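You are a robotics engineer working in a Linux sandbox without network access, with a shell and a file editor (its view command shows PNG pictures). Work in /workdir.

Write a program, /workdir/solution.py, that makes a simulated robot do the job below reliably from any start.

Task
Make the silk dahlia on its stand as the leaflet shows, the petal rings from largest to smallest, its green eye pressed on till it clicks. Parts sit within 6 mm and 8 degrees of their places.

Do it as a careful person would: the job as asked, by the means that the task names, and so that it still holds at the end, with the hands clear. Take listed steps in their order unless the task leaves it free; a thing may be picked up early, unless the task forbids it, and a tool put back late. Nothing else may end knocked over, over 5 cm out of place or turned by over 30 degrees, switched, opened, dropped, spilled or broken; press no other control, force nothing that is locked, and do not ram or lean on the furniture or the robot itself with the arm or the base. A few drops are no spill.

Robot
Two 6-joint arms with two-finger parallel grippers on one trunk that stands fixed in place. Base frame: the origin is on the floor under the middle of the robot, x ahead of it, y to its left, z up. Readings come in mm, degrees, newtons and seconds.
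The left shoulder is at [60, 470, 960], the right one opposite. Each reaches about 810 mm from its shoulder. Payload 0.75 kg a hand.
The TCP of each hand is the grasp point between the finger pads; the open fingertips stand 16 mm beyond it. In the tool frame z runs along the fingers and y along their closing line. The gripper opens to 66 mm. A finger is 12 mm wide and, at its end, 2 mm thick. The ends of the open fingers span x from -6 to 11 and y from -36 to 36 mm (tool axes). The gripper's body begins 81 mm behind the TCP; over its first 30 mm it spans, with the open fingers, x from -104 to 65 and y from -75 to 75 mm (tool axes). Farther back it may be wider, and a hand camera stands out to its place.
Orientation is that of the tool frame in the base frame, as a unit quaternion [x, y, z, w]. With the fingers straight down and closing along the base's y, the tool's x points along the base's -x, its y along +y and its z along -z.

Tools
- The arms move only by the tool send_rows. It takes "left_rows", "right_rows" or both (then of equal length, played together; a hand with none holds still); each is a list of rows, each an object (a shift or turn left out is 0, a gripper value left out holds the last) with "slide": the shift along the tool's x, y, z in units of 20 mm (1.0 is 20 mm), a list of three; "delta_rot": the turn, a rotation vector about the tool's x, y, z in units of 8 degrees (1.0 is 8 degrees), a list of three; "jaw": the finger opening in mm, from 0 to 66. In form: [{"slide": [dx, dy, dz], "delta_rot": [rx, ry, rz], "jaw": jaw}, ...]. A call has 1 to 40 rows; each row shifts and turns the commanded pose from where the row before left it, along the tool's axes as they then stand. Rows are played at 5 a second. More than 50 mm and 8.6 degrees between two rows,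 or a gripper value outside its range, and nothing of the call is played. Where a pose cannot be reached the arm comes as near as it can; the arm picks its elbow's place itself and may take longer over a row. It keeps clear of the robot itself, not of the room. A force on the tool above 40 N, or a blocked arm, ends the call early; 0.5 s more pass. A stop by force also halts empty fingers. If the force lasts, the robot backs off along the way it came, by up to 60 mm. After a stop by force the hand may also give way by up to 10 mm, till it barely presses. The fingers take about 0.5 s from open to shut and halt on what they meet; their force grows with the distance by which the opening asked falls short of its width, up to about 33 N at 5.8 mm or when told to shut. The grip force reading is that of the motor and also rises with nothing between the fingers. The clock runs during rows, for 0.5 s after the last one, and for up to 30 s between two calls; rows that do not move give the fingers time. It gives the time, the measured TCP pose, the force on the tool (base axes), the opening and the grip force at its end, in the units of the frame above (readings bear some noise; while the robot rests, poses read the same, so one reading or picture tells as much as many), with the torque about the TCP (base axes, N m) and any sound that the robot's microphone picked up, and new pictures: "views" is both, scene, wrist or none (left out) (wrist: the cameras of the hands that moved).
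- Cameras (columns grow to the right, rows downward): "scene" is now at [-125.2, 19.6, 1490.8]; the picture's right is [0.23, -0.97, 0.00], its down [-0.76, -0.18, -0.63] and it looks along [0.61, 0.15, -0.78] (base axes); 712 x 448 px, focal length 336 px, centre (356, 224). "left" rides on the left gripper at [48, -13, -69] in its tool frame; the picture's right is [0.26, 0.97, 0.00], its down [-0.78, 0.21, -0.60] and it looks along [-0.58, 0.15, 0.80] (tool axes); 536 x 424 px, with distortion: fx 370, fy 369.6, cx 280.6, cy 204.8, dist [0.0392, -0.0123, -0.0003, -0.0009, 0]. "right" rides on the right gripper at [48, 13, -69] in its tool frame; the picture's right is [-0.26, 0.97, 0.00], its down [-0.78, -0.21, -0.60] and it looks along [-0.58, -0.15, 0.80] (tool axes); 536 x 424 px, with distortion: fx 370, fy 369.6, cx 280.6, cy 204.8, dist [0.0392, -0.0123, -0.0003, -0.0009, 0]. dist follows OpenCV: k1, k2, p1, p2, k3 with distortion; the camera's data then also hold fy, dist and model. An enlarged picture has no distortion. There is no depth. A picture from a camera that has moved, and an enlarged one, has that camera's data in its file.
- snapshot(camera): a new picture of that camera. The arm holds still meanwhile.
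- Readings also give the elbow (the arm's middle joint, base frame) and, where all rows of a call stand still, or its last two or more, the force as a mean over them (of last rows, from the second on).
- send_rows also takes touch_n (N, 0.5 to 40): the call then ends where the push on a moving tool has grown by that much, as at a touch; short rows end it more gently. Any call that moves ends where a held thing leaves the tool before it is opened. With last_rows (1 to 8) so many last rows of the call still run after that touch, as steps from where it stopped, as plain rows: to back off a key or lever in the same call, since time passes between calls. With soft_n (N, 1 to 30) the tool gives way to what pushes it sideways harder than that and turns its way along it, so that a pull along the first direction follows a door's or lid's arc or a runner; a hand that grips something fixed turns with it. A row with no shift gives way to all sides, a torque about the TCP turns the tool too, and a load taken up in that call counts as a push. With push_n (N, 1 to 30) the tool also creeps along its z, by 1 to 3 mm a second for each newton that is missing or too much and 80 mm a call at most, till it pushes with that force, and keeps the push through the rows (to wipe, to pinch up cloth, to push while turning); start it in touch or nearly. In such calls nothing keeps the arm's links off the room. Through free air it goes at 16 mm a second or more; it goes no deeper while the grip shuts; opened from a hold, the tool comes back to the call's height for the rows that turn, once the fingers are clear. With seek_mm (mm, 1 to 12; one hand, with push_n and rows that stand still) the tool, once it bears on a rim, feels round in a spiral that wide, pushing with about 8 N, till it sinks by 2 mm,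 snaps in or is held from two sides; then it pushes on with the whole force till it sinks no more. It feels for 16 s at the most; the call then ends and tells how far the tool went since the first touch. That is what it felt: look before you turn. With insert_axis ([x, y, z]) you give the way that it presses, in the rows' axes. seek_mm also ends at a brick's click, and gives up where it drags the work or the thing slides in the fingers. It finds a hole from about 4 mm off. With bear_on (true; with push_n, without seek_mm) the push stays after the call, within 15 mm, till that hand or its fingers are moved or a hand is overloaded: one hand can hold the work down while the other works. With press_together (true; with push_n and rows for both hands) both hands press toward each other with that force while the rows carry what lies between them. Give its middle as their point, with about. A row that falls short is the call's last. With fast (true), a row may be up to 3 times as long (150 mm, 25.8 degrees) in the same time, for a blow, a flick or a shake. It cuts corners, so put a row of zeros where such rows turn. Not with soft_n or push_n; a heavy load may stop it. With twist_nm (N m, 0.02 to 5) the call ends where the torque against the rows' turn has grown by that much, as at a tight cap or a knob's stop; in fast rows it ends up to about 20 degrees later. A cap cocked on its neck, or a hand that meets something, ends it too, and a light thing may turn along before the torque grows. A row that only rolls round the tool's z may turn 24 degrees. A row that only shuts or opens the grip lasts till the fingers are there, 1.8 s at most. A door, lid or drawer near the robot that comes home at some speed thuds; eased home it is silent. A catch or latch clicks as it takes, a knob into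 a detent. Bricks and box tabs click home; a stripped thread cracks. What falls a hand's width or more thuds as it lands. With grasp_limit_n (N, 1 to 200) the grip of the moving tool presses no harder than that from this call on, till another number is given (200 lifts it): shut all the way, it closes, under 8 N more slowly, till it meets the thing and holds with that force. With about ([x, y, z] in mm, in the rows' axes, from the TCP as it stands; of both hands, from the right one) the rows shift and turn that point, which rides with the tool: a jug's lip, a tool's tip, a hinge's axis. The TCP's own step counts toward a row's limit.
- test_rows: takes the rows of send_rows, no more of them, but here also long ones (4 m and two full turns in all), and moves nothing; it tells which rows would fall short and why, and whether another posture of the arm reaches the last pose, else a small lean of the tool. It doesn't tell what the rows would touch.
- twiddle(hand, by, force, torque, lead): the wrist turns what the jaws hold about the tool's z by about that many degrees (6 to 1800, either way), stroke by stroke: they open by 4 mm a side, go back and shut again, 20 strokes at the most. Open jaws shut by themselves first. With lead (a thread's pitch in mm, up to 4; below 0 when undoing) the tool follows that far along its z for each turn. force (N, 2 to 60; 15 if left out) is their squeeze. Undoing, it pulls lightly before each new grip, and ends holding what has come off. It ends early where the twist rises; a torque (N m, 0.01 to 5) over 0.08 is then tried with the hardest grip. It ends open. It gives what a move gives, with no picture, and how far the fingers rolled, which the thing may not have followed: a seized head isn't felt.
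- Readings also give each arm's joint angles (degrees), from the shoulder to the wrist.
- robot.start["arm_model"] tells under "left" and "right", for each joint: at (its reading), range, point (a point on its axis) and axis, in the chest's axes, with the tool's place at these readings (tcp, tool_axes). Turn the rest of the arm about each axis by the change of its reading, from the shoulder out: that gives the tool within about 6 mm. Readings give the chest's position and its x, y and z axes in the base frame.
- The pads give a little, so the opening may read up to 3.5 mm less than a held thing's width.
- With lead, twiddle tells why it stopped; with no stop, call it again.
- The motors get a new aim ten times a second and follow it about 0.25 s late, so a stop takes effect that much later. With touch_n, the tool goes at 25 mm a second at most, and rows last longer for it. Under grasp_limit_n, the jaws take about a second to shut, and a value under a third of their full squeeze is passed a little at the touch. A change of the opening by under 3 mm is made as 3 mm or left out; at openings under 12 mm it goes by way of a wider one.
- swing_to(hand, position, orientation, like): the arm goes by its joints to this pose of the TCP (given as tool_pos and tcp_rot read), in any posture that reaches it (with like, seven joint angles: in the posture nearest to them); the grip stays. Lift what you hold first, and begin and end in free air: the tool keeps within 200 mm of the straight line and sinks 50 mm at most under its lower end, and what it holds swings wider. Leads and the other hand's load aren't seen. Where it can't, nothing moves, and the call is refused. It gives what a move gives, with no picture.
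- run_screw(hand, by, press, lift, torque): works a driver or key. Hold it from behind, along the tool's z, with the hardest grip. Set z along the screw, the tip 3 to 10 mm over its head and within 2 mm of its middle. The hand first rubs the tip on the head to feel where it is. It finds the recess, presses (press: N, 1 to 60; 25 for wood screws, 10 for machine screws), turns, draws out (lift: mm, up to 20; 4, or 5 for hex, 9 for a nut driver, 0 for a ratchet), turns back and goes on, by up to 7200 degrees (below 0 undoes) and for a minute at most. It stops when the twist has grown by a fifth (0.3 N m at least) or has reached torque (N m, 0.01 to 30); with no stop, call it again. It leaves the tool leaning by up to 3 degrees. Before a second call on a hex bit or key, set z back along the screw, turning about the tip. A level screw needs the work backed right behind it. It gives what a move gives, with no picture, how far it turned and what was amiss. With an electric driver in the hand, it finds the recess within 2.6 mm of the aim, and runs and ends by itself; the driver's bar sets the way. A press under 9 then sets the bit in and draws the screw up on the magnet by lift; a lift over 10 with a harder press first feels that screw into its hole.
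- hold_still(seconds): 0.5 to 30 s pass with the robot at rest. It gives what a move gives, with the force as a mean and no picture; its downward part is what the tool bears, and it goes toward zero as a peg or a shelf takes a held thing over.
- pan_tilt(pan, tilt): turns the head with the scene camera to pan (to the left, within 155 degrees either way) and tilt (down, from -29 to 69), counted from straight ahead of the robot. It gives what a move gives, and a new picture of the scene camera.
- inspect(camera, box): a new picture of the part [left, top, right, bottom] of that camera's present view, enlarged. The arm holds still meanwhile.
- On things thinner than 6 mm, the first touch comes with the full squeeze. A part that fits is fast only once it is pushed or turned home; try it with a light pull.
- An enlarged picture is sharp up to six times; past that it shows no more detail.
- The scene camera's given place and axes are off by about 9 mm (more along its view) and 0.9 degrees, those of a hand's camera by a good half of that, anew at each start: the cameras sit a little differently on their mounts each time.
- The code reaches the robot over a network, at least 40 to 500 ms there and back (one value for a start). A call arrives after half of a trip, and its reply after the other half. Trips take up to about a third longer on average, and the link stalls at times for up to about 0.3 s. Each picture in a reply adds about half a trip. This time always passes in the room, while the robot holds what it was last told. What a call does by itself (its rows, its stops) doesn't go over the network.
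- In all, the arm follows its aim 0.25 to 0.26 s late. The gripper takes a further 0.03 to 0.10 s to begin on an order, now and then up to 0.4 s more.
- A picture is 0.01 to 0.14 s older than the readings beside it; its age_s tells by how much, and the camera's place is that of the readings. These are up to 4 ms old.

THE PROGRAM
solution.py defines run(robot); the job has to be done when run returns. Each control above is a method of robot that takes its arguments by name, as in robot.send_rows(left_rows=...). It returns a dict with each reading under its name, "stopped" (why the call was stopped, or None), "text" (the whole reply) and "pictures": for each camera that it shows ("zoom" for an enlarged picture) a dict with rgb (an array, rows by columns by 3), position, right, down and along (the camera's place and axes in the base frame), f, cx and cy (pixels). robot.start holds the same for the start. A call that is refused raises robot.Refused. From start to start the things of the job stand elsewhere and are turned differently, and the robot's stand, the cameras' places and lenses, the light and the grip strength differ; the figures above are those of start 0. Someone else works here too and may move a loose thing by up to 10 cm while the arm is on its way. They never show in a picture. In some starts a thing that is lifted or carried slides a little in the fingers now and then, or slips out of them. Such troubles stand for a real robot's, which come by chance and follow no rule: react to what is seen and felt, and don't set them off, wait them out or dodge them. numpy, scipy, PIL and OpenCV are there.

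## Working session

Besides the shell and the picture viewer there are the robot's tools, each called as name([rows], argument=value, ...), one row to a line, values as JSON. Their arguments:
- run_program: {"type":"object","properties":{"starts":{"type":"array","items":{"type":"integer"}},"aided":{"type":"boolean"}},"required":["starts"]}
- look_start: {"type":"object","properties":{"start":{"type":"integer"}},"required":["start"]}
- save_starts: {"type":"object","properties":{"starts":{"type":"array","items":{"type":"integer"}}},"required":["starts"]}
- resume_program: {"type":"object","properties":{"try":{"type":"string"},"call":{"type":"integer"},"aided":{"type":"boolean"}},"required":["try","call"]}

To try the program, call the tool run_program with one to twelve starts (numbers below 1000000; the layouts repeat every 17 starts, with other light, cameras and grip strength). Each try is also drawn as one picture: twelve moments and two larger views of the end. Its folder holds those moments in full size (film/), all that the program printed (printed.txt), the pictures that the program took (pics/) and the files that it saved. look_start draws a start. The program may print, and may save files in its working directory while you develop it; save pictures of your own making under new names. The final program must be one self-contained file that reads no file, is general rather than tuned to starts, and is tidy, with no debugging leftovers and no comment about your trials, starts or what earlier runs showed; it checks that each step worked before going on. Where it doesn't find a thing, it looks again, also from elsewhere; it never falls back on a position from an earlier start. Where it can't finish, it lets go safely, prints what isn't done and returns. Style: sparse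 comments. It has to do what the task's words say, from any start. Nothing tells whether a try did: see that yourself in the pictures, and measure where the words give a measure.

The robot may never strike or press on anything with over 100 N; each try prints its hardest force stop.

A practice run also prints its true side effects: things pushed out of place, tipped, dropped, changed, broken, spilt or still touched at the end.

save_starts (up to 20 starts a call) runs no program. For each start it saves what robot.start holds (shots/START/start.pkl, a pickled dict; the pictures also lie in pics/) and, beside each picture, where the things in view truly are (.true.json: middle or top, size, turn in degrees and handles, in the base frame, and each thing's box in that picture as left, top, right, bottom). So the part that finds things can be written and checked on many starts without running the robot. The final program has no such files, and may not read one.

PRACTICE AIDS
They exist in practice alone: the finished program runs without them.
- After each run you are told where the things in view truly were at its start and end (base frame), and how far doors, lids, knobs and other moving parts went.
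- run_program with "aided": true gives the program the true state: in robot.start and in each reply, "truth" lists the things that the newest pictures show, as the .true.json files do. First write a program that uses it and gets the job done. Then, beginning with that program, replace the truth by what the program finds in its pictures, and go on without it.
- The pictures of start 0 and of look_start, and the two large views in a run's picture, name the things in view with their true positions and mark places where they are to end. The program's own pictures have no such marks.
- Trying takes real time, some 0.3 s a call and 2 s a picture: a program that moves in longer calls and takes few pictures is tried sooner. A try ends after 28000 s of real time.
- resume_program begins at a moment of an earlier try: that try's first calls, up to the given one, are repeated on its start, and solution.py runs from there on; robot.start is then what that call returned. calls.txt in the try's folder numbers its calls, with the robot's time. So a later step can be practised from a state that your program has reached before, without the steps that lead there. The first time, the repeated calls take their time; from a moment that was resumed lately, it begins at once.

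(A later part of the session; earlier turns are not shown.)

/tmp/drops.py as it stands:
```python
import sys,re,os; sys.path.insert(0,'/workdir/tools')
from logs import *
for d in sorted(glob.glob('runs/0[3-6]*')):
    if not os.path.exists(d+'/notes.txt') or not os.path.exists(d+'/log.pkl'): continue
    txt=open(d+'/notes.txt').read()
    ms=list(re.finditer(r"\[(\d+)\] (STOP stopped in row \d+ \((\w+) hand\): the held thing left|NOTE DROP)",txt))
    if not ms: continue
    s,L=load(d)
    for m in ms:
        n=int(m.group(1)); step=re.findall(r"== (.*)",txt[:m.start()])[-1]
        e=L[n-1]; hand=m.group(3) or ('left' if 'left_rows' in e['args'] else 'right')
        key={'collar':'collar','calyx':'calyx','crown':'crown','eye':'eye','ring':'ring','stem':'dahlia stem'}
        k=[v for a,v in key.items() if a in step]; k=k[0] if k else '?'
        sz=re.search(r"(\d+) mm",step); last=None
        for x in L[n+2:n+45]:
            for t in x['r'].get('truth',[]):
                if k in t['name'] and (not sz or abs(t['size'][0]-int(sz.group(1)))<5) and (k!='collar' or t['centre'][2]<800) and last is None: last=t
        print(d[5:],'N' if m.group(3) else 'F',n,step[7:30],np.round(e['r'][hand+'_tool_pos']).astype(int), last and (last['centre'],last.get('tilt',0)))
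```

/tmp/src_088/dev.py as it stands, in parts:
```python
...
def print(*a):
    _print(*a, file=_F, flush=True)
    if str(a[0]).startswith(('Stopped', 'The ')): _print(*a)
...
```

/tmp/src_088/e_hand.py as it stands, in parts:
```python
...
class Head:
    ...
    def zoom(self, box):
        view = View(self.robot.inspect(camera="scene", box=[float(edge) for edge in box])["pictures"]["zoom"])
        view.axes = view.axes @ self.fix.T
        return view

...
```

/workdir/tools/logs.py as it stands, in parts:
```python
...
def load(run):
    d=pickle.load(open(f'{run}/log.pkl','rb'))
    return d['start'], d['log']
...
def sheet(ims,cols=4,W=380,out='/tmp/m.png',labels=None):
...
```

run_program(starts=[243,244,245,246,247,248,249,250])

```text
start 243: the program ran to its end; ended at 1178 s after 787 calls; force stops 0; side effects: none; picture: runs/089_start243/film.png
truly, at the start (base frame, mm): flower stand middle [405.0, -38.0, 760.0], turned -141.0 degrees; dahlia stem middle [558.0, -400.0, 837.0], turned -89.0 degrees; dahlia leaf collar middle [516.0, -283.0, 757.0], turned -89.0 degrees; dahlia leaf collar middle [583.0, -281.0, 757.0], turned -89.0 degrees; dahlia calyx middle [447.0, -244.0, 754.0], turned -89.0 degrees; petal ring middle [580.0, 367.0, 754.0], turned 178.0 degrees; petal ring middle [378.0, 138.0, 758.0], turned 118.0 degrees; petal ring middle [408.0, 365.0, 760.0], turned 174.0 degrees; petal ring middle [559.0, 180.0, 761.0], turned -61.0 degrees; petal ring middle [305.0, -257.0, 756.0], turned 18.0 degrees; petal ring middle [366.0, -424.0, 760.0], turned -12.0 degrees; stamen crown middle [465.0, -462.0, 747.0], turned -39.0 degrees; flower eye middle [514.0, -370.0, 755.0], turned 52.0 degrees; dahlia trimmings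 board middle [469.0, -324.0, 757.0], turned -89.0 degrees; dahlia parts board middle [448.0, 256.0, 747.0], turned -88.0 degrees; dahlia leaflet middle [756.0, -17.0, 873.0], turned -88.0 degrees
truly, at the end (base frame, mm): flower stand middle [405.0, -38.0, 760.0], turned -141.0 degrees; dahlia leaf collar middle [405.0, -39.0, 811.0], turned 54.0 degrees; dahlia leaf collar middle [404.0, -39.0, 829.0], turned 54.0 degrees; petal ring middle [404.0, -40.0, 856.0], turned -137.0 degrees; petal ring middle [404.0, -40.0, 869.0], turned -127.0 degrees; petal ring middle [404.0, -41.0, 881.0], turned 7.0 degrees; petal ring middle [404.0, -41.0, 891.0], turned -102.0 degrees; petal ring middle [404.0, -40.0, 900.0], turned -67.0 degrees; petal ring middle [404.0, -41.0, 907.0], turned -42.0 degrees; stamen crown middle [404.0, -41.0, 911.0], turned -138.0 degrees; flower eye middle [404.0, -41.0, 922.0], turned 102.0 degrees; dahlia trimmings board middle [469.0, -324.0, 757.0], turned -89.0 degrees; dahlia parts board middle [448.0, 256.0, 747.0], turned -88.0 degrees

start 244: the program ran to its end; ended at 1244 s after 815 calls; force stops 0; side effects: none; picture: runs/089_start244/film.png
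truly, at the start (base frame, mm): flower stand middle [440.0, -38.0, 760.0], turned -58.0 degrees; dahlia stem middle [552.0, -358.0, 837.0], turned -90.0 degrees; dahlia leaf collar middle [513.0, -240.0, 757.0], turned -90.0 degrees; dahlia leaf collar middle [594.0, -199.0, 757.0], turned -117.0 degrees; dahlia calyx middle [445.0, -200.0, 754.0], turned -90.0 degrees; petal ring middle [625.0, 350.0, 748.0], turned 108.0 degrees; petal ring middle [327.0, 261.0, 758.0], turned 83.0 degrees; petal ring middle [447.0, 400.0, 760.0], turned 42.0 degrees; petal ring middle [447.0, 241.0, 761.0], turned 71.0 degrees; petal ring middle [312.0, -147.0, 755.0], turned 174.0 degrees; petal ring middle [627.0, -316.0, 754.0], turned -18.0 degrees; stamen crown middle [591.0, -390.0, 755.0], turned 95.0 degrees; flower eye middle [452.0, -376.0, 755.0], turned 25.0 degrees; dahlia trimmings board middle [465.0, -280.0, 757.0], turned -90.0 degrees; dahlia parts board middle [450.0, 330.0, 747.0], turned -94.0 degrees
truly, at the end (base frame, mm): flower stand middle [440.0, -38.0, 760.0], turned -58.0 degrees; dahlia leaf collar middle [441.0, -37.0, 811.0], turned 81.0 degrees; dahlia leaf collar middle [441.0, -38.0, 829.0], turned -101.0 degrees; petal ring middle [442.0, -38.0, 856.0], turned 61.0 degrees; petal ring middle [442.0, -38.0, 869.0], turned -98.0 degrees; petal ring middle [443.0, -38.0, 881.0], turned -169.0 degrees; petal ring middle [443.0, -38.0, 891.0], turned -154.0 degrees; petal ring middle [443.0, -38.0, 900.0], turned 173.0 degrees; petal ring middle [443.0, -38.0, 907.0], turned -36.0 degrees; stamen crown middle [444.0, -38.0, 911.0], turned -25.0 degrees; flower eye middle [443.0, -38.0, 921.0], turned 107.0 degrees; dahlia parts board middle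 [450.0, 330.0, 747.0], turned -94.0 degrees; dahlia trimmings board middle [465.0, -280.0, 757.0], turned -90.0 degrees

start 245: the program ran to its end; ended at 1520 s after 856 calls; force stops 0; side effects: none; picture: runs/089_start245/film.png
truly, at the start (base frame, mm): flower stand middle [414.0, 54.0, 760.0], turned -13.0 degrees; dahlia stem middle [602.0, -308.0, 837.0], turned -90.0 degrees; dahlia leaf collar middle [569.0, -196.0, 757.0], turned 77.0 degrees; dahlia leaf collar middle [630.0, -190.0, 757.0], turned -90.0 degrees; dahlia calyx middle [495.0, -150.0, 754.0], turned -90.0 degrees; petal ring middle [661.0, 471.0, 754.0], turned -36.0 degrees; petal ring middle [476.0, 274.0, 758.0], turned 125.0 degrees; petal ring middle [484.0, 468.0, 760.0], turned -73.0 degrees; petal ring middle [360.0, 418.0, 754.0], turned -19.0 degrees; petal ring middle [385.0, -97.0, 755.0], turned 111.0 degrees; petal ring middle [411.0, -363.0, 753.0], turned 60.0 degrees; stamen crown middle [459.0, -254.0, 755.0], turned -123.0 degrees; flower eye middle [641.0, -313.0, 755.0], turned 131.0 degrees; dahlia parts board middle [531.0, 381.0, 747.0], turned -90.0 degrees; dahlia trimmings board middle [515.0, -230.0, 757.0], turned -90.0 degrees
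truly, at the end (base frame, mm): flower stand middle [414.0, 54.0, 760.0], turned -13.0 degrees; dahlia leaf collar middle [415.0, 52.0, 829.0], turned 164.0 degrees; dahlia leaf collar middle [414.0, 53.0, 811.0], turned -16.0 degrees; petal ring middle [415.0, 52.0, 856.0], turned -120.0 degrees; petal ring middle [416.0, 51.0, 869.0], turned 131.0 degrees; petal ring middle [416.0, 51.0, 881.0], turned -28.0 degrees; petal ring middle [415.0, 52.0, 891.0], turned 32.0 degrees; petal ring middle [416.0, 51.0, 900.0], turned 47.0 degrees; petal ring middle [416.0, 51.0, 907.0], turned -118.0 degrees; stamen crown middle [416.0, 51.0, 911.0], turned 3.0 degrees; flower eye middle [416.0, 50.0, 921.0], turned -80.0 degrees; dahlia parts board middle [532.0, 381.0, 747.0], turned -90.0 degrees

start 246: the program ran to its end; ended at 1173 s after 773 calls; force stops 0; side effects: none; picture: runs/089_start246/film.png
truly, at the start (base frame, mm): flower stand middle [469.0, -54.0, 760.0], turned -163.0 degrees; dahlia stem middle [552.0, -358.0, 837.0], turned -90.0 degrees; dahlia leaf collar middle [513.0, -240.0, 757.0], turned -90.0 degrees; dahlia leaf collar middle [613.0, -176.0, 757.0], turned 93.0 degrees; dahlia calyx middle [441.0, -162.0, 754.0], turned 95.0 degrees; petal ring middle [590.0, 420.0, 754.0], turned -49.0 degrees; petal ring middle [424.0, 172.0, 756.0], turned 95.0 degrees; petal ring middle [330.0, 310.0, 760.0], turned 22.0 degrees; petal ring middle [594.0, 184.0, 761.0], turned 129.0 degrees; petal ring middle [355.0, -181.0, 762.0], turned 101.0 degrees; petal ring middle [459.0, -412.0, 754.0], turned 140.0 degrees; stamen crown middle [621.0, -350.0, 752.0], turned 120.0 degrees; flower eye middle [369.0, -290.0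, 755.0], turned 102.0 degrees; dahlia trimmings board middle [465.0, -280.0, 757.0], turned -90.0 degrees; dahlia parts board middle [474.0, 300.0, 747.0], turned -89.0 degrees; dahlia leaflet middle [778.0, 9.0, 873.0], turned -91.0 degrees
truly, at the end (base frame, mm): flower stand middle [469.0, -54.0, 760.0], turned -163.0 degrees; dahlia leaf collar middle [470.0, -53.0, 811.0], turned 68.0 degrees; dahlia leaf collar middle [470.0, -52.0, 829.0], turned 68.0 degrees; dahlia calyx middle [470.0, -52.0, 844.0], turned -57.0 degrees; petal ring middle [470.0, -51.0, 856.0], turned -179.0 degrees; petal ring middle [470.0, -51.0, 869.0], turned 137.0 degrees; petal ring middle [470.0, -51.0, 881.0], turned -159.0 degrees; petal ring middle [471.0, -51.0, 891.0], turned 44.0 degrees; petal ring middle [470.0, -50.0, 900.0], turned 67.0 degrees; petal ring middle [471.0, -50.0, 907.0], turned -127.0 degrees; stamen crown middle [471.0, -50.0, 911.0], turned 114.0 degrees; flower eye middle [471.0, -50.0, 921.0], turned 10.0 degrees; dahlia parts board middle [474.0, 300.0, 747.0], turned -89.0 degrees

start 247: the program ran to its end; ended at 1219 s after 790 calls; force stops 0; side effects: none; picture: runs/089_start247/film.png
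truly, at the start (base frame, mm): flower stand middle [457.0, -10.0, 760.0], turned 129.0 degrees; dahlia stem middle [558.0, -321.0, 837.0], turned -91.0 degrees; dahlia leaf collar middle [521.0, -202.0, 757.0], turned -91.0 degrees; dahlia leaf collar middle [588.0, -203.0, 757.0], turned -91.0 degrees; dahlia calyx middle [453.0, -161.0, 754.0], turned -91.0 degrees; petal ring middle [547.0, 394.0, 754.0], turned -87.0 degrees; petal ring middle [397.0, 243.0, 758.0], turned -65.0 degrees; petal ring middle [367.0, 434.0, 760.0], turned -52.0 degrees; petal ring middle [580.0, 260.0, 761.0], turned 171.0 degrees; petal ring middle [336.0, -147.0, 762.0], turned 101.0 degrees; petal ring middle [608.0, -351.0, 760.0], turned -51.0 degrees; stamen crown middle [394.0, -346.0, 755.0], turned -153.0 degrees; flower eye middle [361.0, -231.0, 755.0], turned 22.0 degrees; dahlia trimmings board middle [472.0, -241.0, 757.0], turned -91.0 degrees; dahlia parts board middle [468.0, 334.0, 747.0], turned -87.0 degrees
truly, at the end (base frame, mm): flower stand middle [457.0, -10.0, 760.0], turned 129.0 degrees; dahlia leaf collar middle [457.0, -9.0, 811.0], turned -87.0 degrees; dahlia leaf collar middle [456.0, -8.0, 829.0], turned -89.0 degrees; dahlia calyx middle [457.0, -7.0, 844.0], turned -132.0 degrees; petal ring middle [457.0, -7.0, 856.0], turned -25.0 degrees; petal ring middle [457.0, -8.0, 869.0], turned 135.0 degrees; petal ring middle [457.0, -7.0, 881.0], turned 72.0 degrees; petal ring middle [457.0, -7.0, 891.0], turned 111.0 degrees; petal ring middle [457.0, -6.0, 900.0], turned 51.0 degrees; petal ring middle [457.0, -6.0, 907.0], turned -34.0 degrees; stamen crown middle [457.0, -6.0, 911.0], turned 104.0 degrees; flower eye middle [457.0, -6.0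, 921.0], turned 145.0 degrees; dahlia parts board middle [468.0, 334.0, 747.0], turned -87.0 degrees

start 248: the program ran to its end; ended at 1244 s after 823 calls; force stops 0; side effects: none; picture: runs/089_start248/film.png
truly, at the start (base frame, mm): flower stand middle [467.0, 85.0, 760.0], turned 151.0 degrees; dahlia stem middle [555.0, -283.0, 837.0], turned -96.0 degrees; dahlia leaf collar middle [529.0, -161.0, 757.0], turned -96.0 degrees; dahlia leaf collar middle [595.0, -168.0, 757.0], turned -96.0 degrees; dahlia calyx middle [323.0, -116.0, 750.0], turned 93.0 degrees; petal ring middle [558.0, 495.0, 754.0], turned -89.0 degrees; petal ring middle [348.0, 314.0, 758.0], turned 106.0 degrees; petal ring middle [340.0, 507.0, 760.0], turned -24.0 degrees; petal ring middle [481.0, 334.0, 761.0], turned 122.0 degrees; petal ring middle [333.0, -201.0, 762.0], turned 72.0 degrees; petal ring middle [393.0, -319.0, 754.0], turned -158.0 degrees; stamen crown middle [459.0, -306.0, 755.0], turned 175.0 degrees; flower eye middle [589.0, -255.0, 755.0], turned 40.0 degrees; dahlia trimmings board middle [477.0, -196.0, 757.0], turned -96.0 degrees; dahlia parts board middle [434.0, 401.0, 747.0], turned -87.0 degrees
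truly, at the end (base frame, mm): flower stand middle [467.0, 85.0, 760.0], turned 151.0 degrees; dahlia leaf collar middle [467.0, 86.0, 811.0], turned -26.0 degrees; dahlia leaf collar middle [466.0, 86.0, 829.0], turned -25.0 degrees; petal ring middle [466.0, 87.0, 856.0], turned -122.0 degrees; petal ring middle [466.0, 87.0, 869.0], turned -168.0 degrees; petal ring middle [467.0, 87.0, 881.0], turned 30.0 degrees; petal ring middle [466.0, 88.0, 891.0], turned -161.0 degrees; petal ring middle [466.0, 88.0, 900.0], turned -112.0 degrees; petal ring middle [466.0, 89.0, 907.0], turned 11.0 degrees; stamen crown middle [466.0, 88.0, 911.0], turned -38.0 degrees; flower eye middle [466.0, 88.0, 921.0], turned -69.0 degrees; dahlia parts board middle [435.0, 401.0, 747.0], turned -87.0 degrees

start 249: the program ran to its end; ended at 1269 s after 772 calls; force stops 0; side effects: none; picture: runs/089_start249/film.png
truly, at the start (base frame, mm): flower stand middle [474.0, 111.0, 760.0], turned 25.0 degrees; dahlia stem middle [555.0, -268.0, 837.0], turned -87.0 degrees; dahlia leaf collar middle [510.0, -153.0, 757.0], turned -87.0 degrees; dahlia leaf collar middle [592.0, -116.0, 757.0], turned -81.0 degrees; dahlia calyx middle [449.0, -154.0, 754.0], turned -98.0 degrees; petal ring middle [602.0, 438.0, 754.0], turned 14.0 degrees; petal ring middle [392.0, 307.0, 758.0], turned 163.0 degrees; petal ring middle [443.0, 448.0, 760.0], turned 51.0 degrees; petal ring middle [538.0, 287.0, 761.0], turned 74.0 degrees; petal ring middle [316.0, -93.0, 762.0], turned 150.0 degrees; petal ring middle [364.0, -217.0, 760.0], turned 142.0 degrees; stamen crown middle [507.0, -266.0, 755.0], turned -44.0 degrees; flower eye middle [592.0, -307.0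, 755.0], turned -112.0 degrees; dahlia parts board middle [464.0, 335.0, 747.0], turned -96.0 degrees; dahlia trimmings board middle [464.0, -195.0, 757.0], turned -87.0 degrees; dahlia leaflet middle [777.0, 100.0, 873.0], turned -92.0 degrees
truly, at the end (base frame, mm): flower stand middle [474.0, 111.0, 760.0], turned 25.0 degrees; dahlia leaf collar middle [473.0, 111.0, 829.0], turned -25.0 degrees; dahlia leaf collar middle [473.0, 111.0, 811.0], turned -19.0 degrees; petal ring middle [473.0, 111.0, 856.0], turned -179.0 degrees; petal ring middle [471.0, 110.0, 869.0], turned -120.0 degrees; petal ring middle [471.0, 110.0, 881.0], turned 102.0 degrees; petal ring middle [471.0, 110.0, 891.0], turned 63.0 degrees; petal ring middle [471.0, 110.0, 900.0], turned 55.0 degrees; petal ring middle [471.0, 110.0, 907.0], turned -43.0 degrees; stamen crown middle [471.0, 110.0, 911.0], turned 63.0 degrees; flower eye middle [471.0, 110.0, 921.0], turned -135.0 degrees; dahlia parts board middle [464.0, 335.0, 747.0], turned -96.0 degrees

start 250: the program ran to its end; ended at 1371 s after 829 calls; force stops 0; side effects: none; picture: runs/089_start250/film.png
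truly, at the start (base frame, mm): flower stand middle [487.0, 68.0, 760.0], turned -36.0 degrees; dahlia stem middle [552.0, -358.0, 837.0], turned -90.0 degrees; dahlia leaf collar middle [488.0, -148.0, 751.0], turned 107.0 degrees; dahlia leaf collar middle [578.0, -180.0, 757.0], turned 85.0 degrees; dahlia calyx middle [711.0, -326.0, 746.0], turned 99.0 degrees; petal ring middle [584.0, 381.0, 754.0], turned -26.0 degrees; petal ring middle [334.0, 172.0, 758.0], turned -12.0 degrees; petal ring middle [384.0, 416.0, 759.0], turned -46.0 degrees; petal ring middle [550.0, 214.0, 761.0], turned -90.0 degrees; petal ring middle [393.0, -197.0, 762.0], turned 75.0 degrees; petal ring middle [387.0, -375.0, 760.0], turned -161.0 degrees; stamen crown middle [558.0, -399.0, 755.0], turned 32.0 degrees; flower eye middle [502.0, -339.0, 755.0], turned -42.0 degrees; dahlia parts board middle [465.0, 290.0, 747.0], turned -90.0 degrees; dahlia trimmings board middle [465.0, -280.0, 757.0], turned -90.0 degrees
truly, at the end (base frame, mm): flower stand middle [487.0, 68.0, 760.0], turned -36.0 degrees; dahlia leaf collar middle [486.0, 67.0, 811.0], turned 108.0 degrees; dahlia leaf collar middle [486.0, 66.0, 829.0], turned 108.0 degrees; petal ring middle [486.0, 66.0, 856.0], turned 88.0 degrees; petal ring middle [486.0, 65.0, 869.0], turned -69.0 degrees; petal ring middle [485.0, 66.0, 881.0], turned 89.0 degrees; petal ring middle [485.0, 66.0, 891.0], turned 34.0 degrees; petal ring middle [485.0, 66.0, 900.0], turned -119.0 degrees; petal ring middle [485.0, 65.0, 907.0], turned 25.0 degrees; stamen crown middle [485.0, 65.0, 911.0], turned -7.0 degrees; flower eye middle [485.0, 65.0, 921.0], turned 96.0 degrees; dahlia parts board middle [465.0, 290.0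, 747.0], turned -90.0 degrees
```

run_program(starts=[251,252,253,254,255,256,257,258])

```text
start 251: the program ran to its end; ended at 1389 s after 747 calls; force stops 0; side effects: none; picture: runs/090_start251/film.png
truly, at the start (base frame, mm): flower stand middle [378.0, 20.0, 760.0], turned -20.0 degrees; dahlia stem middle [502.0, -308.0, 837.0], turned -90.0 degrees; dahlia leaf collar middle [463.0, -190.0, 757.0], turned -90.0 degrees; dahlia leaf collar middle [579.0, -160.0, 751.0], turned 91.0 degrees; dahlia calyx middle [255.0, -353.0, 749.0], turned -8.0 degrees; petal ring middle [530.0, 423.0, 754.0], turned 68.0 degrees; petal ring middle [381.0, 241.0, 758.0], turned -79.0 degrees; petal ring middle [363.0, 373.0, 760.0], turned 116.0 degrees; petal ring middle [516.0, 252.0, 761.0], turned -79.0 degrees; petal ring middle [295.0, -112.0, 762.0], turned 135.0 degrees; petal ring middle [296.0, -227.0, 760.0], turned 45.0 degrees; stamen crown middle [536.0, -264.0, 755.0], turned 96.0 degrees; flower eye middle [310.0, -297.0, 755.0], turned 57.0 degrees; dahlia trimmings board middle [415.0, -230.0, 757.0], turned -90.0 degrees; dahlia parts board middle [419.0, 311.0, 747.0], turned -79.0 degrees; dahlia leaflet middle [739.0, 70.0, 873.0], turned -85.0 degrees
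truly, at the end (base frame, mm): flower stand middle [378.0, 20.0, 760.0], turned -20.0 degrees; dahlia leaf collar middle [379.0, 20.0, 811.0], turned 73.0 degrees; dahlia leaf collar middle [379.0, 20.0, 829.0], turned 74.0 degrees; petal ring middle [380.0, 20.0, 856.0], turned 178.0 degrees; petal ring middle [380.0, 20.0, 869.0], turned 163.0 degrees; petal ring middle [381.0, 21.0, 881.0], turned 177.0 degrees; petal ring middle [381.0, 20.0, 891.0], turned -123.0 degrees; petal ring middle [381.0, 20.0, 900.0], turned 111.0 degrees; petal ring middle [381.0, 20.0, 907.0], turned -56.0 degrees; stamen crown middle [382.0, 20.0, 911.0], turned -62.0 degrees; flower eye middle [381.0, 20.0, 921.0], turned -173.0 degrees; dahlia parts board middle [418.0, 312.0, 747.0], turned -80.0 degrees

start 252: the program ran to its end; ended at 1462 s after 767 calls; force stops 0; side effects: none; picture: runs/090_start252/film.png
truly, at the start (base frame, mm): flower stand middle [392.0, 73.0, 760.0], turned 16.0 degrees; dahlia stem middle [552.0, -258.0, 837.0], turned -90.0 degrees; dahlia leaf collar middle [327.0, -309.0, 749.0], turned -4.0 degrees; dahlia leaf collar middle [593.0, -151.0, 757.0], turned 114.0 degrees; dahlia calyx middle [497.0, -93.0, 754.0], turned -120.0 degrees; petal ring middle [599.0, 510.0, 754.0], turned -91.0 degrees; petal ring middle [384.0, 259.0, 754.0], turned -108.0 degrees; petal ring middle [335.0, 464.0, 760.0], turned -133.0 degrees; petal ring middle [581.0, 309.0, 761.0], turned 169.0 degrees; petal ring middle [303.0, -124.0, 756.0], turned 54.0 degrees; petal ring middle [360.0, -225.0, 760.0], turned -90.0 degrees; stamen crown middle [459.0, -305.0, 752.0], turned -174.0 degrees; flower eye middle [600.0,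 -277.0, 755.0], turned 94.0 degrees; dahlia trimmings board middle [465.0, -180.0, 757.0], turned -90.0 degrees; dahlia parts board middle [474.0, 396.0, 747.0], turned -86.0 degrees
truly, at the end (base frame, mm): flower stand middle [392.0, 74.0, 760.0], turned 16.0 degrees; dahlia leaf collar middle [394.0, 74.0, 829.0], turned 161.0 degrees; dahlia leaf collar middle [393.0, 74.0, 811.0], turned 161.0 degrees; dahlia calyx middle [394.0, 74.0, 844.0], turned -64.0 degrees; petal ring middle [394.0, 74.0, 856.0], turned -126.0 degrees; petal ring middle [395.0, 74.0, 869.0], turned -173.0 degrees; petal ring middle [395.0, 74.0, 881.0], turned 105.0 degrees; petal ring middle [395.0, 74.0, 891.0], turned 176.0 degrees; petal ring middle [395.0, 74.0, 900.0], turned -112.0 degrees; petal ring middle [395.0, 74.0, 907.0], turned 121.0 degrees; stamen crown middle [395.0, 74.0, 911.0], turned 4.0 degrees; flower eye middle [395.0, 74.0, 921.0], turned 69.0 degrees; dahlia parts board middle [474.0, 396.0, 747.0], turned -86.0 degrees

start 253: the program ran to its end; ended at 1196 s after 729 calls; force stops 0; side effects: none; picture: runs/090_start253/film.png
truly, at the start (base frame, mm): flower stand middle [380.0, 71.0, 760.0], turned 163.0 degrees; dahlia stem middle [562.0, -280.0, 837.0], turned -89.0 degrees; dahlia leaf collar middle [522.0, -162.0, 757.0], turned -89.0 degrees; dahlia leaf collar middle [589.0, -162.0, 757.0], turned -89.0 degrees; dahlia calyx middle [438.0, -98.0, 754.0], turned 44.0 degrees; petal ring middle [510.0, 406.0, 754.0], turned -5.0 degrees; petal ring middle [347.0, 308.0, 758.0], turned -96.0 degrees; petal ring middle [307.0, 464.0, 760.0], turned 43.0 degrees; petal ring middle [517.0, 267.0, 758.0],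 turned -109.0 degrees; petal ring middle [355.0, -89.0, 762.0], turned 89.0 degrees; petal ring middle [384.0, -311.0, 760.0], turned 25.0 degrees; stamen crown middle [487.0, -279.0, 755.0], turned 152.0 degrees; flower eye middle [388.0, -243.0, 755.0], turned -38.0 degrees; dahlia trimmings board middle [474.0, -203.0, 757.0], turned -89.0 degrees; dahlia parts board middle [443.0, 397.0, 747.0], turned -90.0 degrees
truly, at the end (base frame, mm): flower stand middle [380.0, 71.0, 760.0], turned 163.0 degrees; dahlia leaf collar middle [380.0, 72.0, 811.0], turned -34.0 degrees; dahlia leaf collar middle [379.0, 72.0, 829.0], turned -34.0 degrees; dahlia calyx middle [379.0, 73.0, 844.0], turned 3.0 degrees; petal ring middle [380.0, 73.0, 856.0], turned -52.0 degrees; petal ring middle [380.0, 73.0, 869.0], turned 174.0 degrees; petal ring middle [379.0, 73.0, 881.0], turned -73.0 degrees; petal ring middle [379.0, 74.0, 891.0], turned 180.0 degrees; petal ring middle [379.0, 74.0, 900.0], turned 11.0 degrees; petal ring middle [379.0, 74.0, 907.0], turned -112.0 degrees; stamen crown middle [379.0, 74.0, 911.0], turned -78.0 degrees; flower eye middle [379.0, 74.0, 921.0], turned 154.0 degrees; dahlia parts board middle [443.0, 397.0, 747.0], turned -90.0 degrees

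start 254: the program ran to its end; ended at 1373 s after 804 calls; force stops 0; side effects: none; picture: runs/090_start254/film.png
truly, at the start (base frame, mm): flower stand middle [483.0, -13.0, 760.0], turned -55.0 degrees; dahlia stem middle [552.0, -308.0, 837.0], turned -90.0 degrees; dahlia leaf collar middle [513.0, -190.0, 757.0], turned -90.0 degrees; dahlia leaf collar middle [596.0, -194.0, 757.0], turned -74.0 degrees; dahlia calyx middle [445.0, -150.0, 754.0], turned -90.0 degrees; petal ring middle [517.0, 416.0, 754.0], turned -6.0 degrees; petal ring middle [339.0, 277.0, 758.0], turned 142.0 degrees; petal ring middle [350.0, 424.0, 760.0], turned -20.0 degrees; petal ring middle [531.0, 216.0, 761.0], turned -93.0 degrees; petal ring middle [324.0, -200.0, 762.0], turned -97.0 degrees; petal ring middle [372.0, -347.0, 760.0], turned 133.0 degrees; stamen crown middle [585.0, -360.0, 750.0], turned 158.0 degrees; flower eye middle [447.0, -336.0, 755.0], turned -54.0 degrees; dahlia trimmings board middle [465.0, -230.0, 757.0], turned -90.0 degrees; dahlia parts board middle [472.0, 336.0, 747.0], turned -96.0 degrees
truly, at the end (base frame, mm): flower stand middle [483.0, -13.0, 760.0], turned -55.0 degrees; dahlia leaf collar middle [483.0, -14.0, 811.0], turned 8.0 degrees; dahlia leaf collar middle [482.0, -14.0, 829.0], turned 8.0 degrees; dahlia calyx middle [482.0, -14.0, 844.0], turned -172.0 degrees; petal ring middle [481.0, -14.0, 856.0], turned 98.0 degrees; petal ring middle [481.0, -14.0, 869.0], turned -43.0 degrees; petal ring middle [480.0, -14.0, 881.0], turned 131.0 degrees; petal ring middle [480.0, -14.0, 891.0], turned -11.0 degrees; petal ring middle [479.0, -14.0, 900.0], turned 116.0 degrees; petal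 ring middle [479.0, -14.0, 907.0], turned -52.0 degrees; stamen crown middle [479.0, -14.0, 911.0], turned -29.0 degrees; flower eye middle [479.0, -14.0, 921.0], turned 133.0 degrees; dahlia parts board middle [472.0, 336.0, 747.0], turned -96.0 degrees

start 255: the program ran to its end; ended at 1714 s after 1056 calls; force stops 0; side effects: none; picture: runs/090_start255/film.png
truly, at the start (base frame, mm): flower stand middle [484.0, -75.0, 760.0], turned 155.0 degrees; dahlia stem middle [652.0, -358.0, 837.0], turned -90.0 degrees; dahlia leaf collar middle [613.0, -240.0, 757.0], turned -90.0 degrees; dahlia leaf collar middle [710.0, -249.0, 757.0], turned 178.0 degrees; dahlia calyx middle [520.0, -244.0, 754.0], turned -176.0 degrees; petal ring middle [635.0, 403.0, 751.0], turned 94.0 degrees; petal ring middle [502.0, 157.0, 757.0], turned 125.0 degrees; petal ring middle [457.0, 392.0, 760.0], turned 159.0 degrees; petal ring middle [661.0, 166.0, 761.0], turned 29.0 degrees; petal ring middle [436.0, -332.0, 762.0], turned -140.0 degrees; petal ring middle [714.0, -317.0, 760.0], turned 15.0 degrees; stamen crown middle [552.0, -406.0, 752.0], turned 108.0 degrees; flower eye middle [502.0, -316.0, 755.0], turned -178.0 degrees; dahlia trimmings board middle [565.0, -280.0, 757.0], turned -90.0 degrees; dahlia parts board middle [567.0, 278.0, 747.0], turned -93.0 degrees
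truly, at the end (base frame, mm): flower stand middle [484.0, -75.0, 760.0], turned 155.0 degrees; dahlia leaf collar middle [486.0, -73.0, 829.0], turned -32.0 degrees; dahlia leaf collar middle [485.0, -74.0, 811.0], turned 148.0 degrees; petal ring middle [486.0, -73.0, 856.0], turned -28.0 degrees; petal ring middle [485.0, -73.0, 869.0], turned 157.0 degrees; petal ring middle [486.0, -72.0, 881.0], turned -38.0 degrees; petal ring middle [486.0, -72.0, 891.0], turned -100.0 degrees; petal ring middle [486.0, -72.0, 900.0], turned 116.0 degrees; petal ring middle [486.0, -71.0, 907.0], turned -41.0 degrees; stamen crown middle [486.0, -72.0, 911.0], turned -173.0 degrees; flower eye middle [486.0, -72.0, 921.0], turned 24.0 degrees

start 256: the program ran to its end; ended at 1283 s after 849 calls; force stops 0; side effects: none; picture: runs/090_start256/film.png
truly, at the start (base frame, mm): flower stand middle [397.0, -22.0, 760.0], turned 150.0 degrees; dahlia stem middle [570.0, -413.0, 837.0], turned -90.0 degrees; dahlia leaf collar middle [532.0, -295.0, 757.0], turned -90.0 degrees; dahlia leaf collar middle [599.0, -295.0, 757.0], turned -90.0 degrees; dahlia calyx middle [464.0, -254.0, 754.0], turned -90.0 degrees; petal ring middle [564.0, 324.0, 754.0], turned -108.0 degrees; petal ring middle [366.0, 146.0, 758.0], turned -164.0 degrees; petal ring middle [299.0, 351.0, 757.0], turned -160.0 degrees; petal ring middle [561.0, 175.0, 761.0], turned -135.0 degrees; petal ring middle [349.0, -265.0, 762.0], turned 27.0 degrees; petal ring middle [418.0, -447.0, 760.0], turned 105.0 degrees; stamen crown middle [523.0, -434.0, 755.0], turned 156.0 degrees; flower eye middle [593.0, -478.0, 747.0], turned -56.0 degrees; dahlia trimmings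 board middle [483.0, -334.0, 757.0], turned -90.0 degrees; dahlia parts board middle [452.0, 232.0, 747.0], turned -93.0 degrees
truly, at the end (base frame, mm): flower stand middle [397.0, -22.0, 760.0], turned 150.0 degrees; dahlia leaf collar middle [398.0, -21.0, 811.0], turned -107.0 degrees; dahlia leaf collar middle [398.0, -20.0, 829.0], turned 72.0 degrees; petal ring middle [398.0, -20.0, 856.0], turned -166.0 degrees; petal ring middle [398.0, -20.0, 869.0], turned 7.0 degrees; petal ring middle [398.0, -19.0, 881.0], turned 28.0 degrees; petal ring middle [398.0, -19.0, 891.0], turned -155.0 degrees; petal ring middle [398.0, -18.0, 900.0], turned -57.0 degrees; petal ring middle [398.0, -19.0, 907.0], turned -81.0 degrees; stamen crown middle [398.0, -19.0, 911.0], turned -146.0 degrees; flower eye middle [398.0, -19.0, 921.0], turned 100.0 degrees; dahlia trimmings board middle [484.0, -334.0, 757.0], turned -91.0 degrees

start 257: the program ran to its end; ended at 1470 s after 882 calls; force stops 0; side effects: none; picture: runs/090_start257/film.png
truly, at the start (base frame, mm): flower stand middle [486.0, 19.0, 760.0], turned 12.0 degrees; dahlia stem middle [557.0, -357.0, 837.0], turned -85.0 degrees; dahlia leaf collar middle [531.0, -148.0, 751.0], turned -73.0 degrees; dahlia leaf collar middle [600.0, -186.0, 757.0], turned -76.0 degrees; dahlia calyx middle [531.0, -261.0, 754.0], turned -49.0 degrees; petal ring middle [546.0, 415.0, 754.0], turned 118.0 degrees; petal ring middle [350.0, 174.0, 756.0], turned -91.0 degrees; petal ring middle [315.0, 353.0, 758.0], turned -79.0 degrees; petal ring middle [541.0, 198.0, 761.0], turned -84.0 degrees; petal ring middle [321.0, -212.0, 762.0], turned -65.0 degrees; petal ring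 middle [379.0, -329.0, 760.0], turned -65.0 degrees; stamen crown middle [391.0, -391.0, 755.0], turned 117.0 degrees; flower eye middle [536.0, -320.0, 755.0], turned 82.0 degrees; dahlia trimmings board middle [464.0, -287.0, 757.0], turned -85.0 degrees; dahlia parts board middle [471.0, 299.0, 747.0], turned -91.0 degrees; dahlia leaflet middle [757.0, 7.0, 873.0], turned -92.0 degrees
truly, at the end (base frame, mm): flower stand middle [486.0, 19.0, 760.0], turned 12.0 degrees; dahlia leaf collar middle [487.0, 18.0, 829.0], turned -95.0 degrees; dahlia leaf collar middle [486.0, 18.0, 811.0], turned -93.0 degrees; petal ring middle [487.0, 17.0, 856.0], turned -109.0 degrees; petal ring middle [488.0, 17.0, 869.0], turned -50.0 degrees; petal ring middle [488.0, 17.0, 881.0], turned 54.0 degrees; petal ring middle [488.0, 16.0, 891.0], turned -54.0 degrees; petal ring middle [488.0, 17.0, 900.0], turned 137.0 degrees; petal ring middle [488.0, 17.0, 907.0], turned 115.0 degrees; stamen crown middle [489.0, 16.0, 911.0], turned -73.0 degrees; flower eye middle [489.0, 16.0, 921.0], turned -171.0 degrees; dahlia parts board middle [471.0, 299.0, 747.0], turned -91.0 degrees; dahlia trimmings board middle [464.0, -287.0, 757.0], turned -85.0 degrees

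start 258: the program ran to its end; ended at 1320 s after 796 calls; force stops 0; side effects: none; picture: runs/090_start258/film.png
truly, at the start (base frame, mm): flower stand middle [493.0, 19.0, 760.0], turned -158.0 degrees; dahlia stem middle [552.0, -358.0, 837.0], turned -90.0 degrees; dahlia leaf collar middle [331.0, -362.0, 757.0], turned -92.0 degrees; dahlia leaf collar middle [609.0, -172.0, 757.0], turned 76.0 degrees; dahlia calyx middle [495.0, -223.0, 754.0], turned -100.0 degrees; petal ring middle [528.0, 413.0, 753.0], turned 37.0 degrees; petal ring middle [399.0, 179.0, 758.0], turned 96.0 degrees; petal ring middle [328.0, 416.0, 759.0], turned 157.0 degrees; petal ring middle [550.0, 214.0, 761.0], turned -90.0 degrees; petal ring middle [317.0, -190.0, 762.0], turned -174.0 degrees; petal ring middle [626.0, -332.0, 754.0], turned -90.0 degrees; stamen crown middle [555.0, -305.0, 755.0], turned 24.0 degrees; flower eye middle [477.0, -354.0, 755.0], turned -81.0 degrees; dahlia trimmings board middle [465.0, -280.0, 757.0], turned -90.0 degrees; dahlia parts board middle [465.0, 290.0, 747.0], turned -90.0 degrees
truly, at the end (base frame, mm): flower stand middle [493.0, 19.0, 760.0], turned -158.0 degrees; dahlia leaf collar middle [491.0, 18.0, 811.0], turned 135.0 degrees; dahlia leaf collar middle [491.0, 18.0, 829.0], turned 135.0 degrees; petal ring middle [491.0, 18.0, 856.0], turned -114.0 degrees; petal ring middle [491.0, 17.0, 869.0], turned -142.0 degrees; petal ring middle [491.0, 17.0, 881.0], turned 21.0 degrees; petal ring middle [490.0, 17.0, 891.0], turned 1.0 degrees; petal ring middle [490.0, 17.0, 900.0], turned -5.0 degrees; petal ring middle [490.0, 17.0, 907.0], turned -77.0 degrees; stamen crown middle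 [490.0, 17.0, 911.0], turned 161.0 degrees; flower eye middle [490.0, 17.0, 921.0], turned 49.0 degrees; dahlia trimmings board middle [465.0, -280.0, 757.0], turned -90.0 degrees; dahlia parts board middle [465.0, 290.0, 747.0], turned -90.0 degrees
```

```bash
cd /workdir && cat tools/drops.py; cat tools/ends.py; ls runs/090_start255; python3 tools/drops.py 089; python3 tools/drops.py 090; cat runs/089*/printed.txt runs/090*/printed.txt
```

```text
# drops.py PREFIX...: every time a part's truth shows it fell from a hand
import sys,glob,re; sys.path.insert(0,'/workdir/tools')
from logs import *
for pre in sys.argv[1:]:
  for d in sorted(glob.glob(f'/workdir/runs/{pre}*')):
    try: txt=open(d+'/notes.txt').read()
    except: continue
    if not re.search('thud|left the tool|NOTE DROP|not in the fingers',txt): continue
    step=None; ev=[]
    for l in txt.split('\n'):
        if l.startswith('=='): step=l
        m=re.match(r'\s*\[(\d+)\] (HEARD.*thud|STOP.*left the tool|NOTE DROP|TROUBLE.*not in the fingers)',l)
        if m and (not ev or int(m[1])>ev[-1][0]+3): ev.append((int(m[1]),step,m[2][:12]))
    try: s,L=load(d)
    except Exception as x: print(d,'nolog'); continue
    for n,step,why in ev[:3]:
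        e=L[n-1]; prev=[x for x in L[:n-1] if x['call']=='send_rows'][-1]
        h='left' if 'left_rows' in (e['args'] if e['call']=='send_rows' else prev['args']) else 'right'
        name=re.search(r"\['(.*)'\]",step); name=name[1] if name else 'stem'
        size=int(name.split()[0]) if name[0].isdigit() else None
        key='ring' if size else name.split()[-1]
        T=None
        for x in L[n-1:n+40]:
            t=[(t['centre'],t.get('tilt')) for t in x['r'].get('truth',[]) if key in t['name'] and (size is None or t['size'][0]==size)]
            if t: T=t
            if T and x['n']>n+6: break
        print(d[-12:],n,name,why,'from z',prev['r'][h+'_tool_pos'][2],'to',e['r'].get(h+'_tool_pos',[0,0,0])[2],T, 'FAIL' if 'Stopped' in txt else '')
# ends.py PREFIX...: end state from the logged truth
import sys; sys.path.insert(0,'/workdir/tools')
from logs import *
for d in sorted(sum([glob.glob('runs/'+a+'*') for a in sys.argv[1:]],[])):
    try: s,L=load(d)
    except Exception: continue
    col={}; rest={}
    for e in L:
        for t in e['r'].get('truth',[]):
            if 'collar' in t['name']:
                if 805<t['centre'][2]<835: col[t['centre'][2]>820]=t
            else: rest[t['name'],t['size'][0] if 'ring' in t['name'] else 0]=t
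    if len(col)<2: continue
    k=[k for k in col[True] if 'yaw' in k or 'turn' in k][0]
    st=np.array(rest['flower stand',0]['centre']); eye=np.array(rest['flower eye',0]['centre'])
    print(d[5:],'yaw %d'%((col[True][k]-col[False][k]+90)%180-90),'eye %.1f'%np.linalg.norm((eye-st)[:2]),'tilt',max(t.get('tilt',0) for t in [*col.values(),*rest.values()] if t['centre'][2]>800 and 'leaflet' not in t['name']),end=' | ')
calls.txt
film
film.png
pics
printed.txt
solution.py
```

View /workdir/runs/090_start255/film.png

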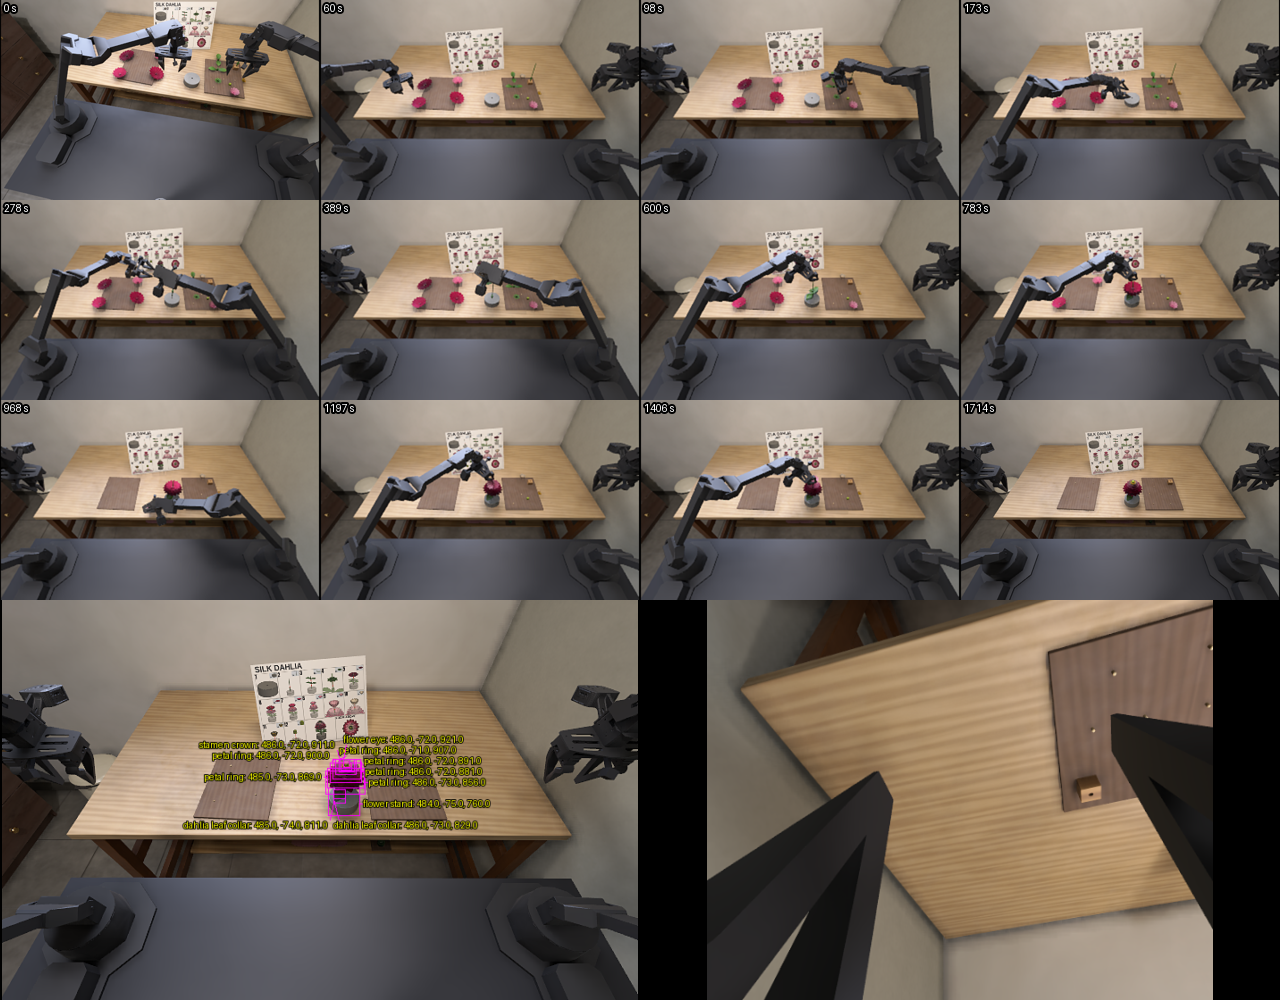

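```bash
cd /workdir && head -5 runs/090_start255/calls.txt | cut -c1-250; for d in runs/089* runs/090*; do echo "## $d $(grep -c pan_tilt $d/calls.txt) $(wc -l < $d/calls.txt)"; grep -i -E "stop|thud|left the|snap|click" $d/calls.txt | grep -v snapshot | cut -c1-160 | head; done; cat tools/pics.py; ls runs/090_start255/pics | tail -5; cat runs/090_start255/pics/$(ls runs/090_start255/pics | grep json | tail -1)
```

```text
1 2.1 s swing_to
2 3.8 s swing_to
3 5.1 s pan_tilt
4 6.5 s send_rows
5 6.8 s inspect
## runs/089_start243 1 787
## runs/089_start244 1 815
## runs/089_start245 1 856
## runs/089_start246 1 773
## runs/089_start247 1 790
## runs/089_start248 1 823
## runs/089_start249 1 772
## runs/089_start250 1 829
## runs/090_start251 1 747
## runs/090_start252 1 767
## runs/090_start253 1 729
## runs/090_start254 1 804
## runs/090_start255 1 1056
## runs/090_start256 1 849
## runs/090_start257 1 882
## runs/090_start258 1 796
# pics.py RUN from to [cols] [W]: the program's hand pictures of a run without log
import sys,json; sys.path.insert(0,'/workdir/tools')
from logs import *
run,a,b=sys.argv[1],int(sys.argv[2]),int(sys.argv[3]); ims=[];lab=[]
for f in sorted(glob.glob(run+'/pics/*zoom.png'),key=lambda f:int(f.split('/')[-1].split('_')[0])):
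    n=int(f.split('/')[-1].split('_')[0]); im=cv2.imread(f)
    if a<=n<=b and im.shape[1]<600: ims.append(im[...,::-1]); lab.append(n)
cols=int(sys.argv[4]) if len(sys.argv)>4 else 8
sheet(ims,cols,1400//cols,labels=lab); print(len(ims))
995_zoom.png
997_zoom.json
997_zoom.png
999_zoom.json
999_zoom.png
{"position": [649.3, -414.9, 899.2], "right": [-0.4413, -0.8728, 0.2085], "down": [-0.5928, 0.4579, 0.6625], "along": [-0.6737, 0.1687, -0.7195], "f": 649.0, "cx": 233.2, "cy": 312.8, "age_s": 0.051}
```

```bash
cd /workdir && cat > tools/surv.py <<'EOF'
# surv.py PREFIX...: call numbers of the head's surveys in runs without log
import sys,glob,json
for d in sorted(sum([glob.glob('runs/'+a+'*') for a in sys.argv[1:]],[])):
    ns=sorted(int(f.split('/')[-1].split('_')[0]) for f in glob.glob(d+'/pics/*zoom.json') if json.load(open(f))['position'][2]>1400)
    g=[n for k,n in enumerate(ns) if k==0 or n>ns[k-1]+2]
    print(d,g)
EOF
python3 tools/surv.py 089 090
```

```text
runs/089_start243 [5, 126, 136, 714]
runs/089_start244 [5, 124, 132]
runs/089_start245 [5, 127, 742, 845]
runs/089_start246 [5, 127, 137]
runs/089_start247 [5, 129, 673]
runs/089_start248 [5, 126, 811]
runs/089_start249 [5, 130]
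runs/089_start250 [5, 127, 312]
runs/090_start251 [5, 133, 143]
runs/090_start252 [5, 133, 143, 752]
runs/090_start253 [5, 130]
runs/090_start254 [5, 46, 166, 176]
runs/090_start255 [5, 130, 140, 623, 670, 769, 802, 878]
runs/090_start256 [5, 125, 135, 800, 837]
runs/090_start257 [5, 128, 436, 675]
runs/090_start258 [5, 125]
```

```bash
cd /workdir && python3 tools/pics.py runs/090_start255 585 900 10
```

```text
76
```

View /tmp/m.png

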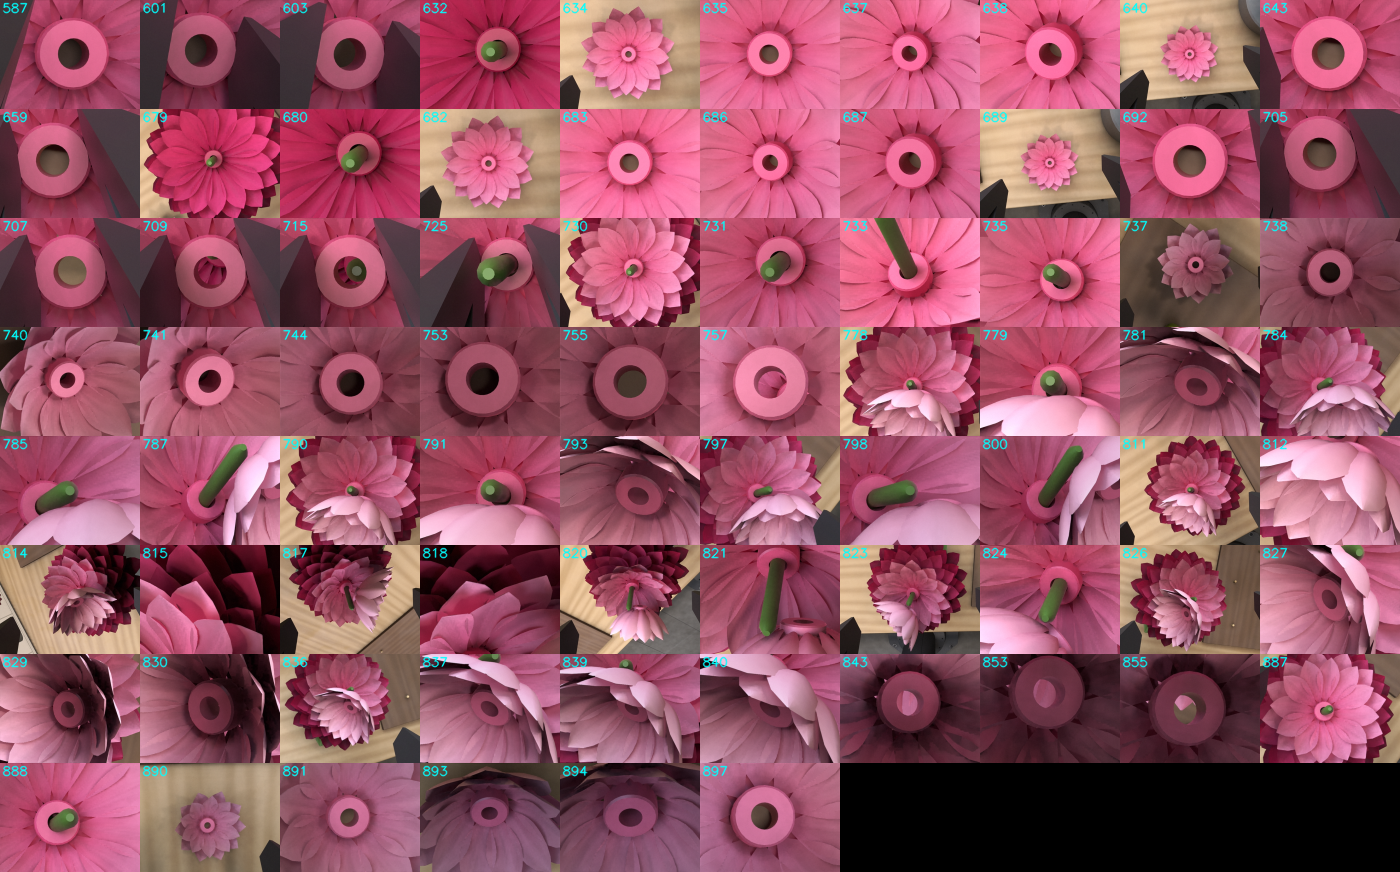

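```bash
cd /workdir && cat > tools/recov.py <<'EOF'
# recov.py RUN:N ...: the hand pictures round each recovery, one row each
import sys,json; sys.path.insert(0,'/workdir/tools')
from logs import *
ims=[];lab=[]
for a in sys.argv[1:]:
    run,n=a.split(':'); n=int(n); run=glob.glob('runs/*'+run)[-1]
    fs=sorted((int(f.split('/')[-1].split('_')[0]),f) for f in glob.glob(run+'/pics/*zoom.png') if json.load(open(f[:-3]+'json'))['position'][2]<1400)
    sel=[x for x in fs if x[0]<n][-6:]+[x for x in fs if x[0]>n][:5]
    sel+=[sel[-1]]*(11-len(sel))
    for k,f in sel: ims.append(cv2.imread(f)[...,::-1]); lab.append(run[-3:]+':%d'%k)
sheet(ims,11,1400//11,labels=lab)
EOF
python3 tools/recov.py 089_start243:714 089_start245:742 089_start245:845 089_start247:673 089_start248:811 089_start250:312 090_start252:752 090_start254:46 090_start256:800 090_start256:837 090_start257:436 090_start257:675 && echo ok
```

```text
ok
```

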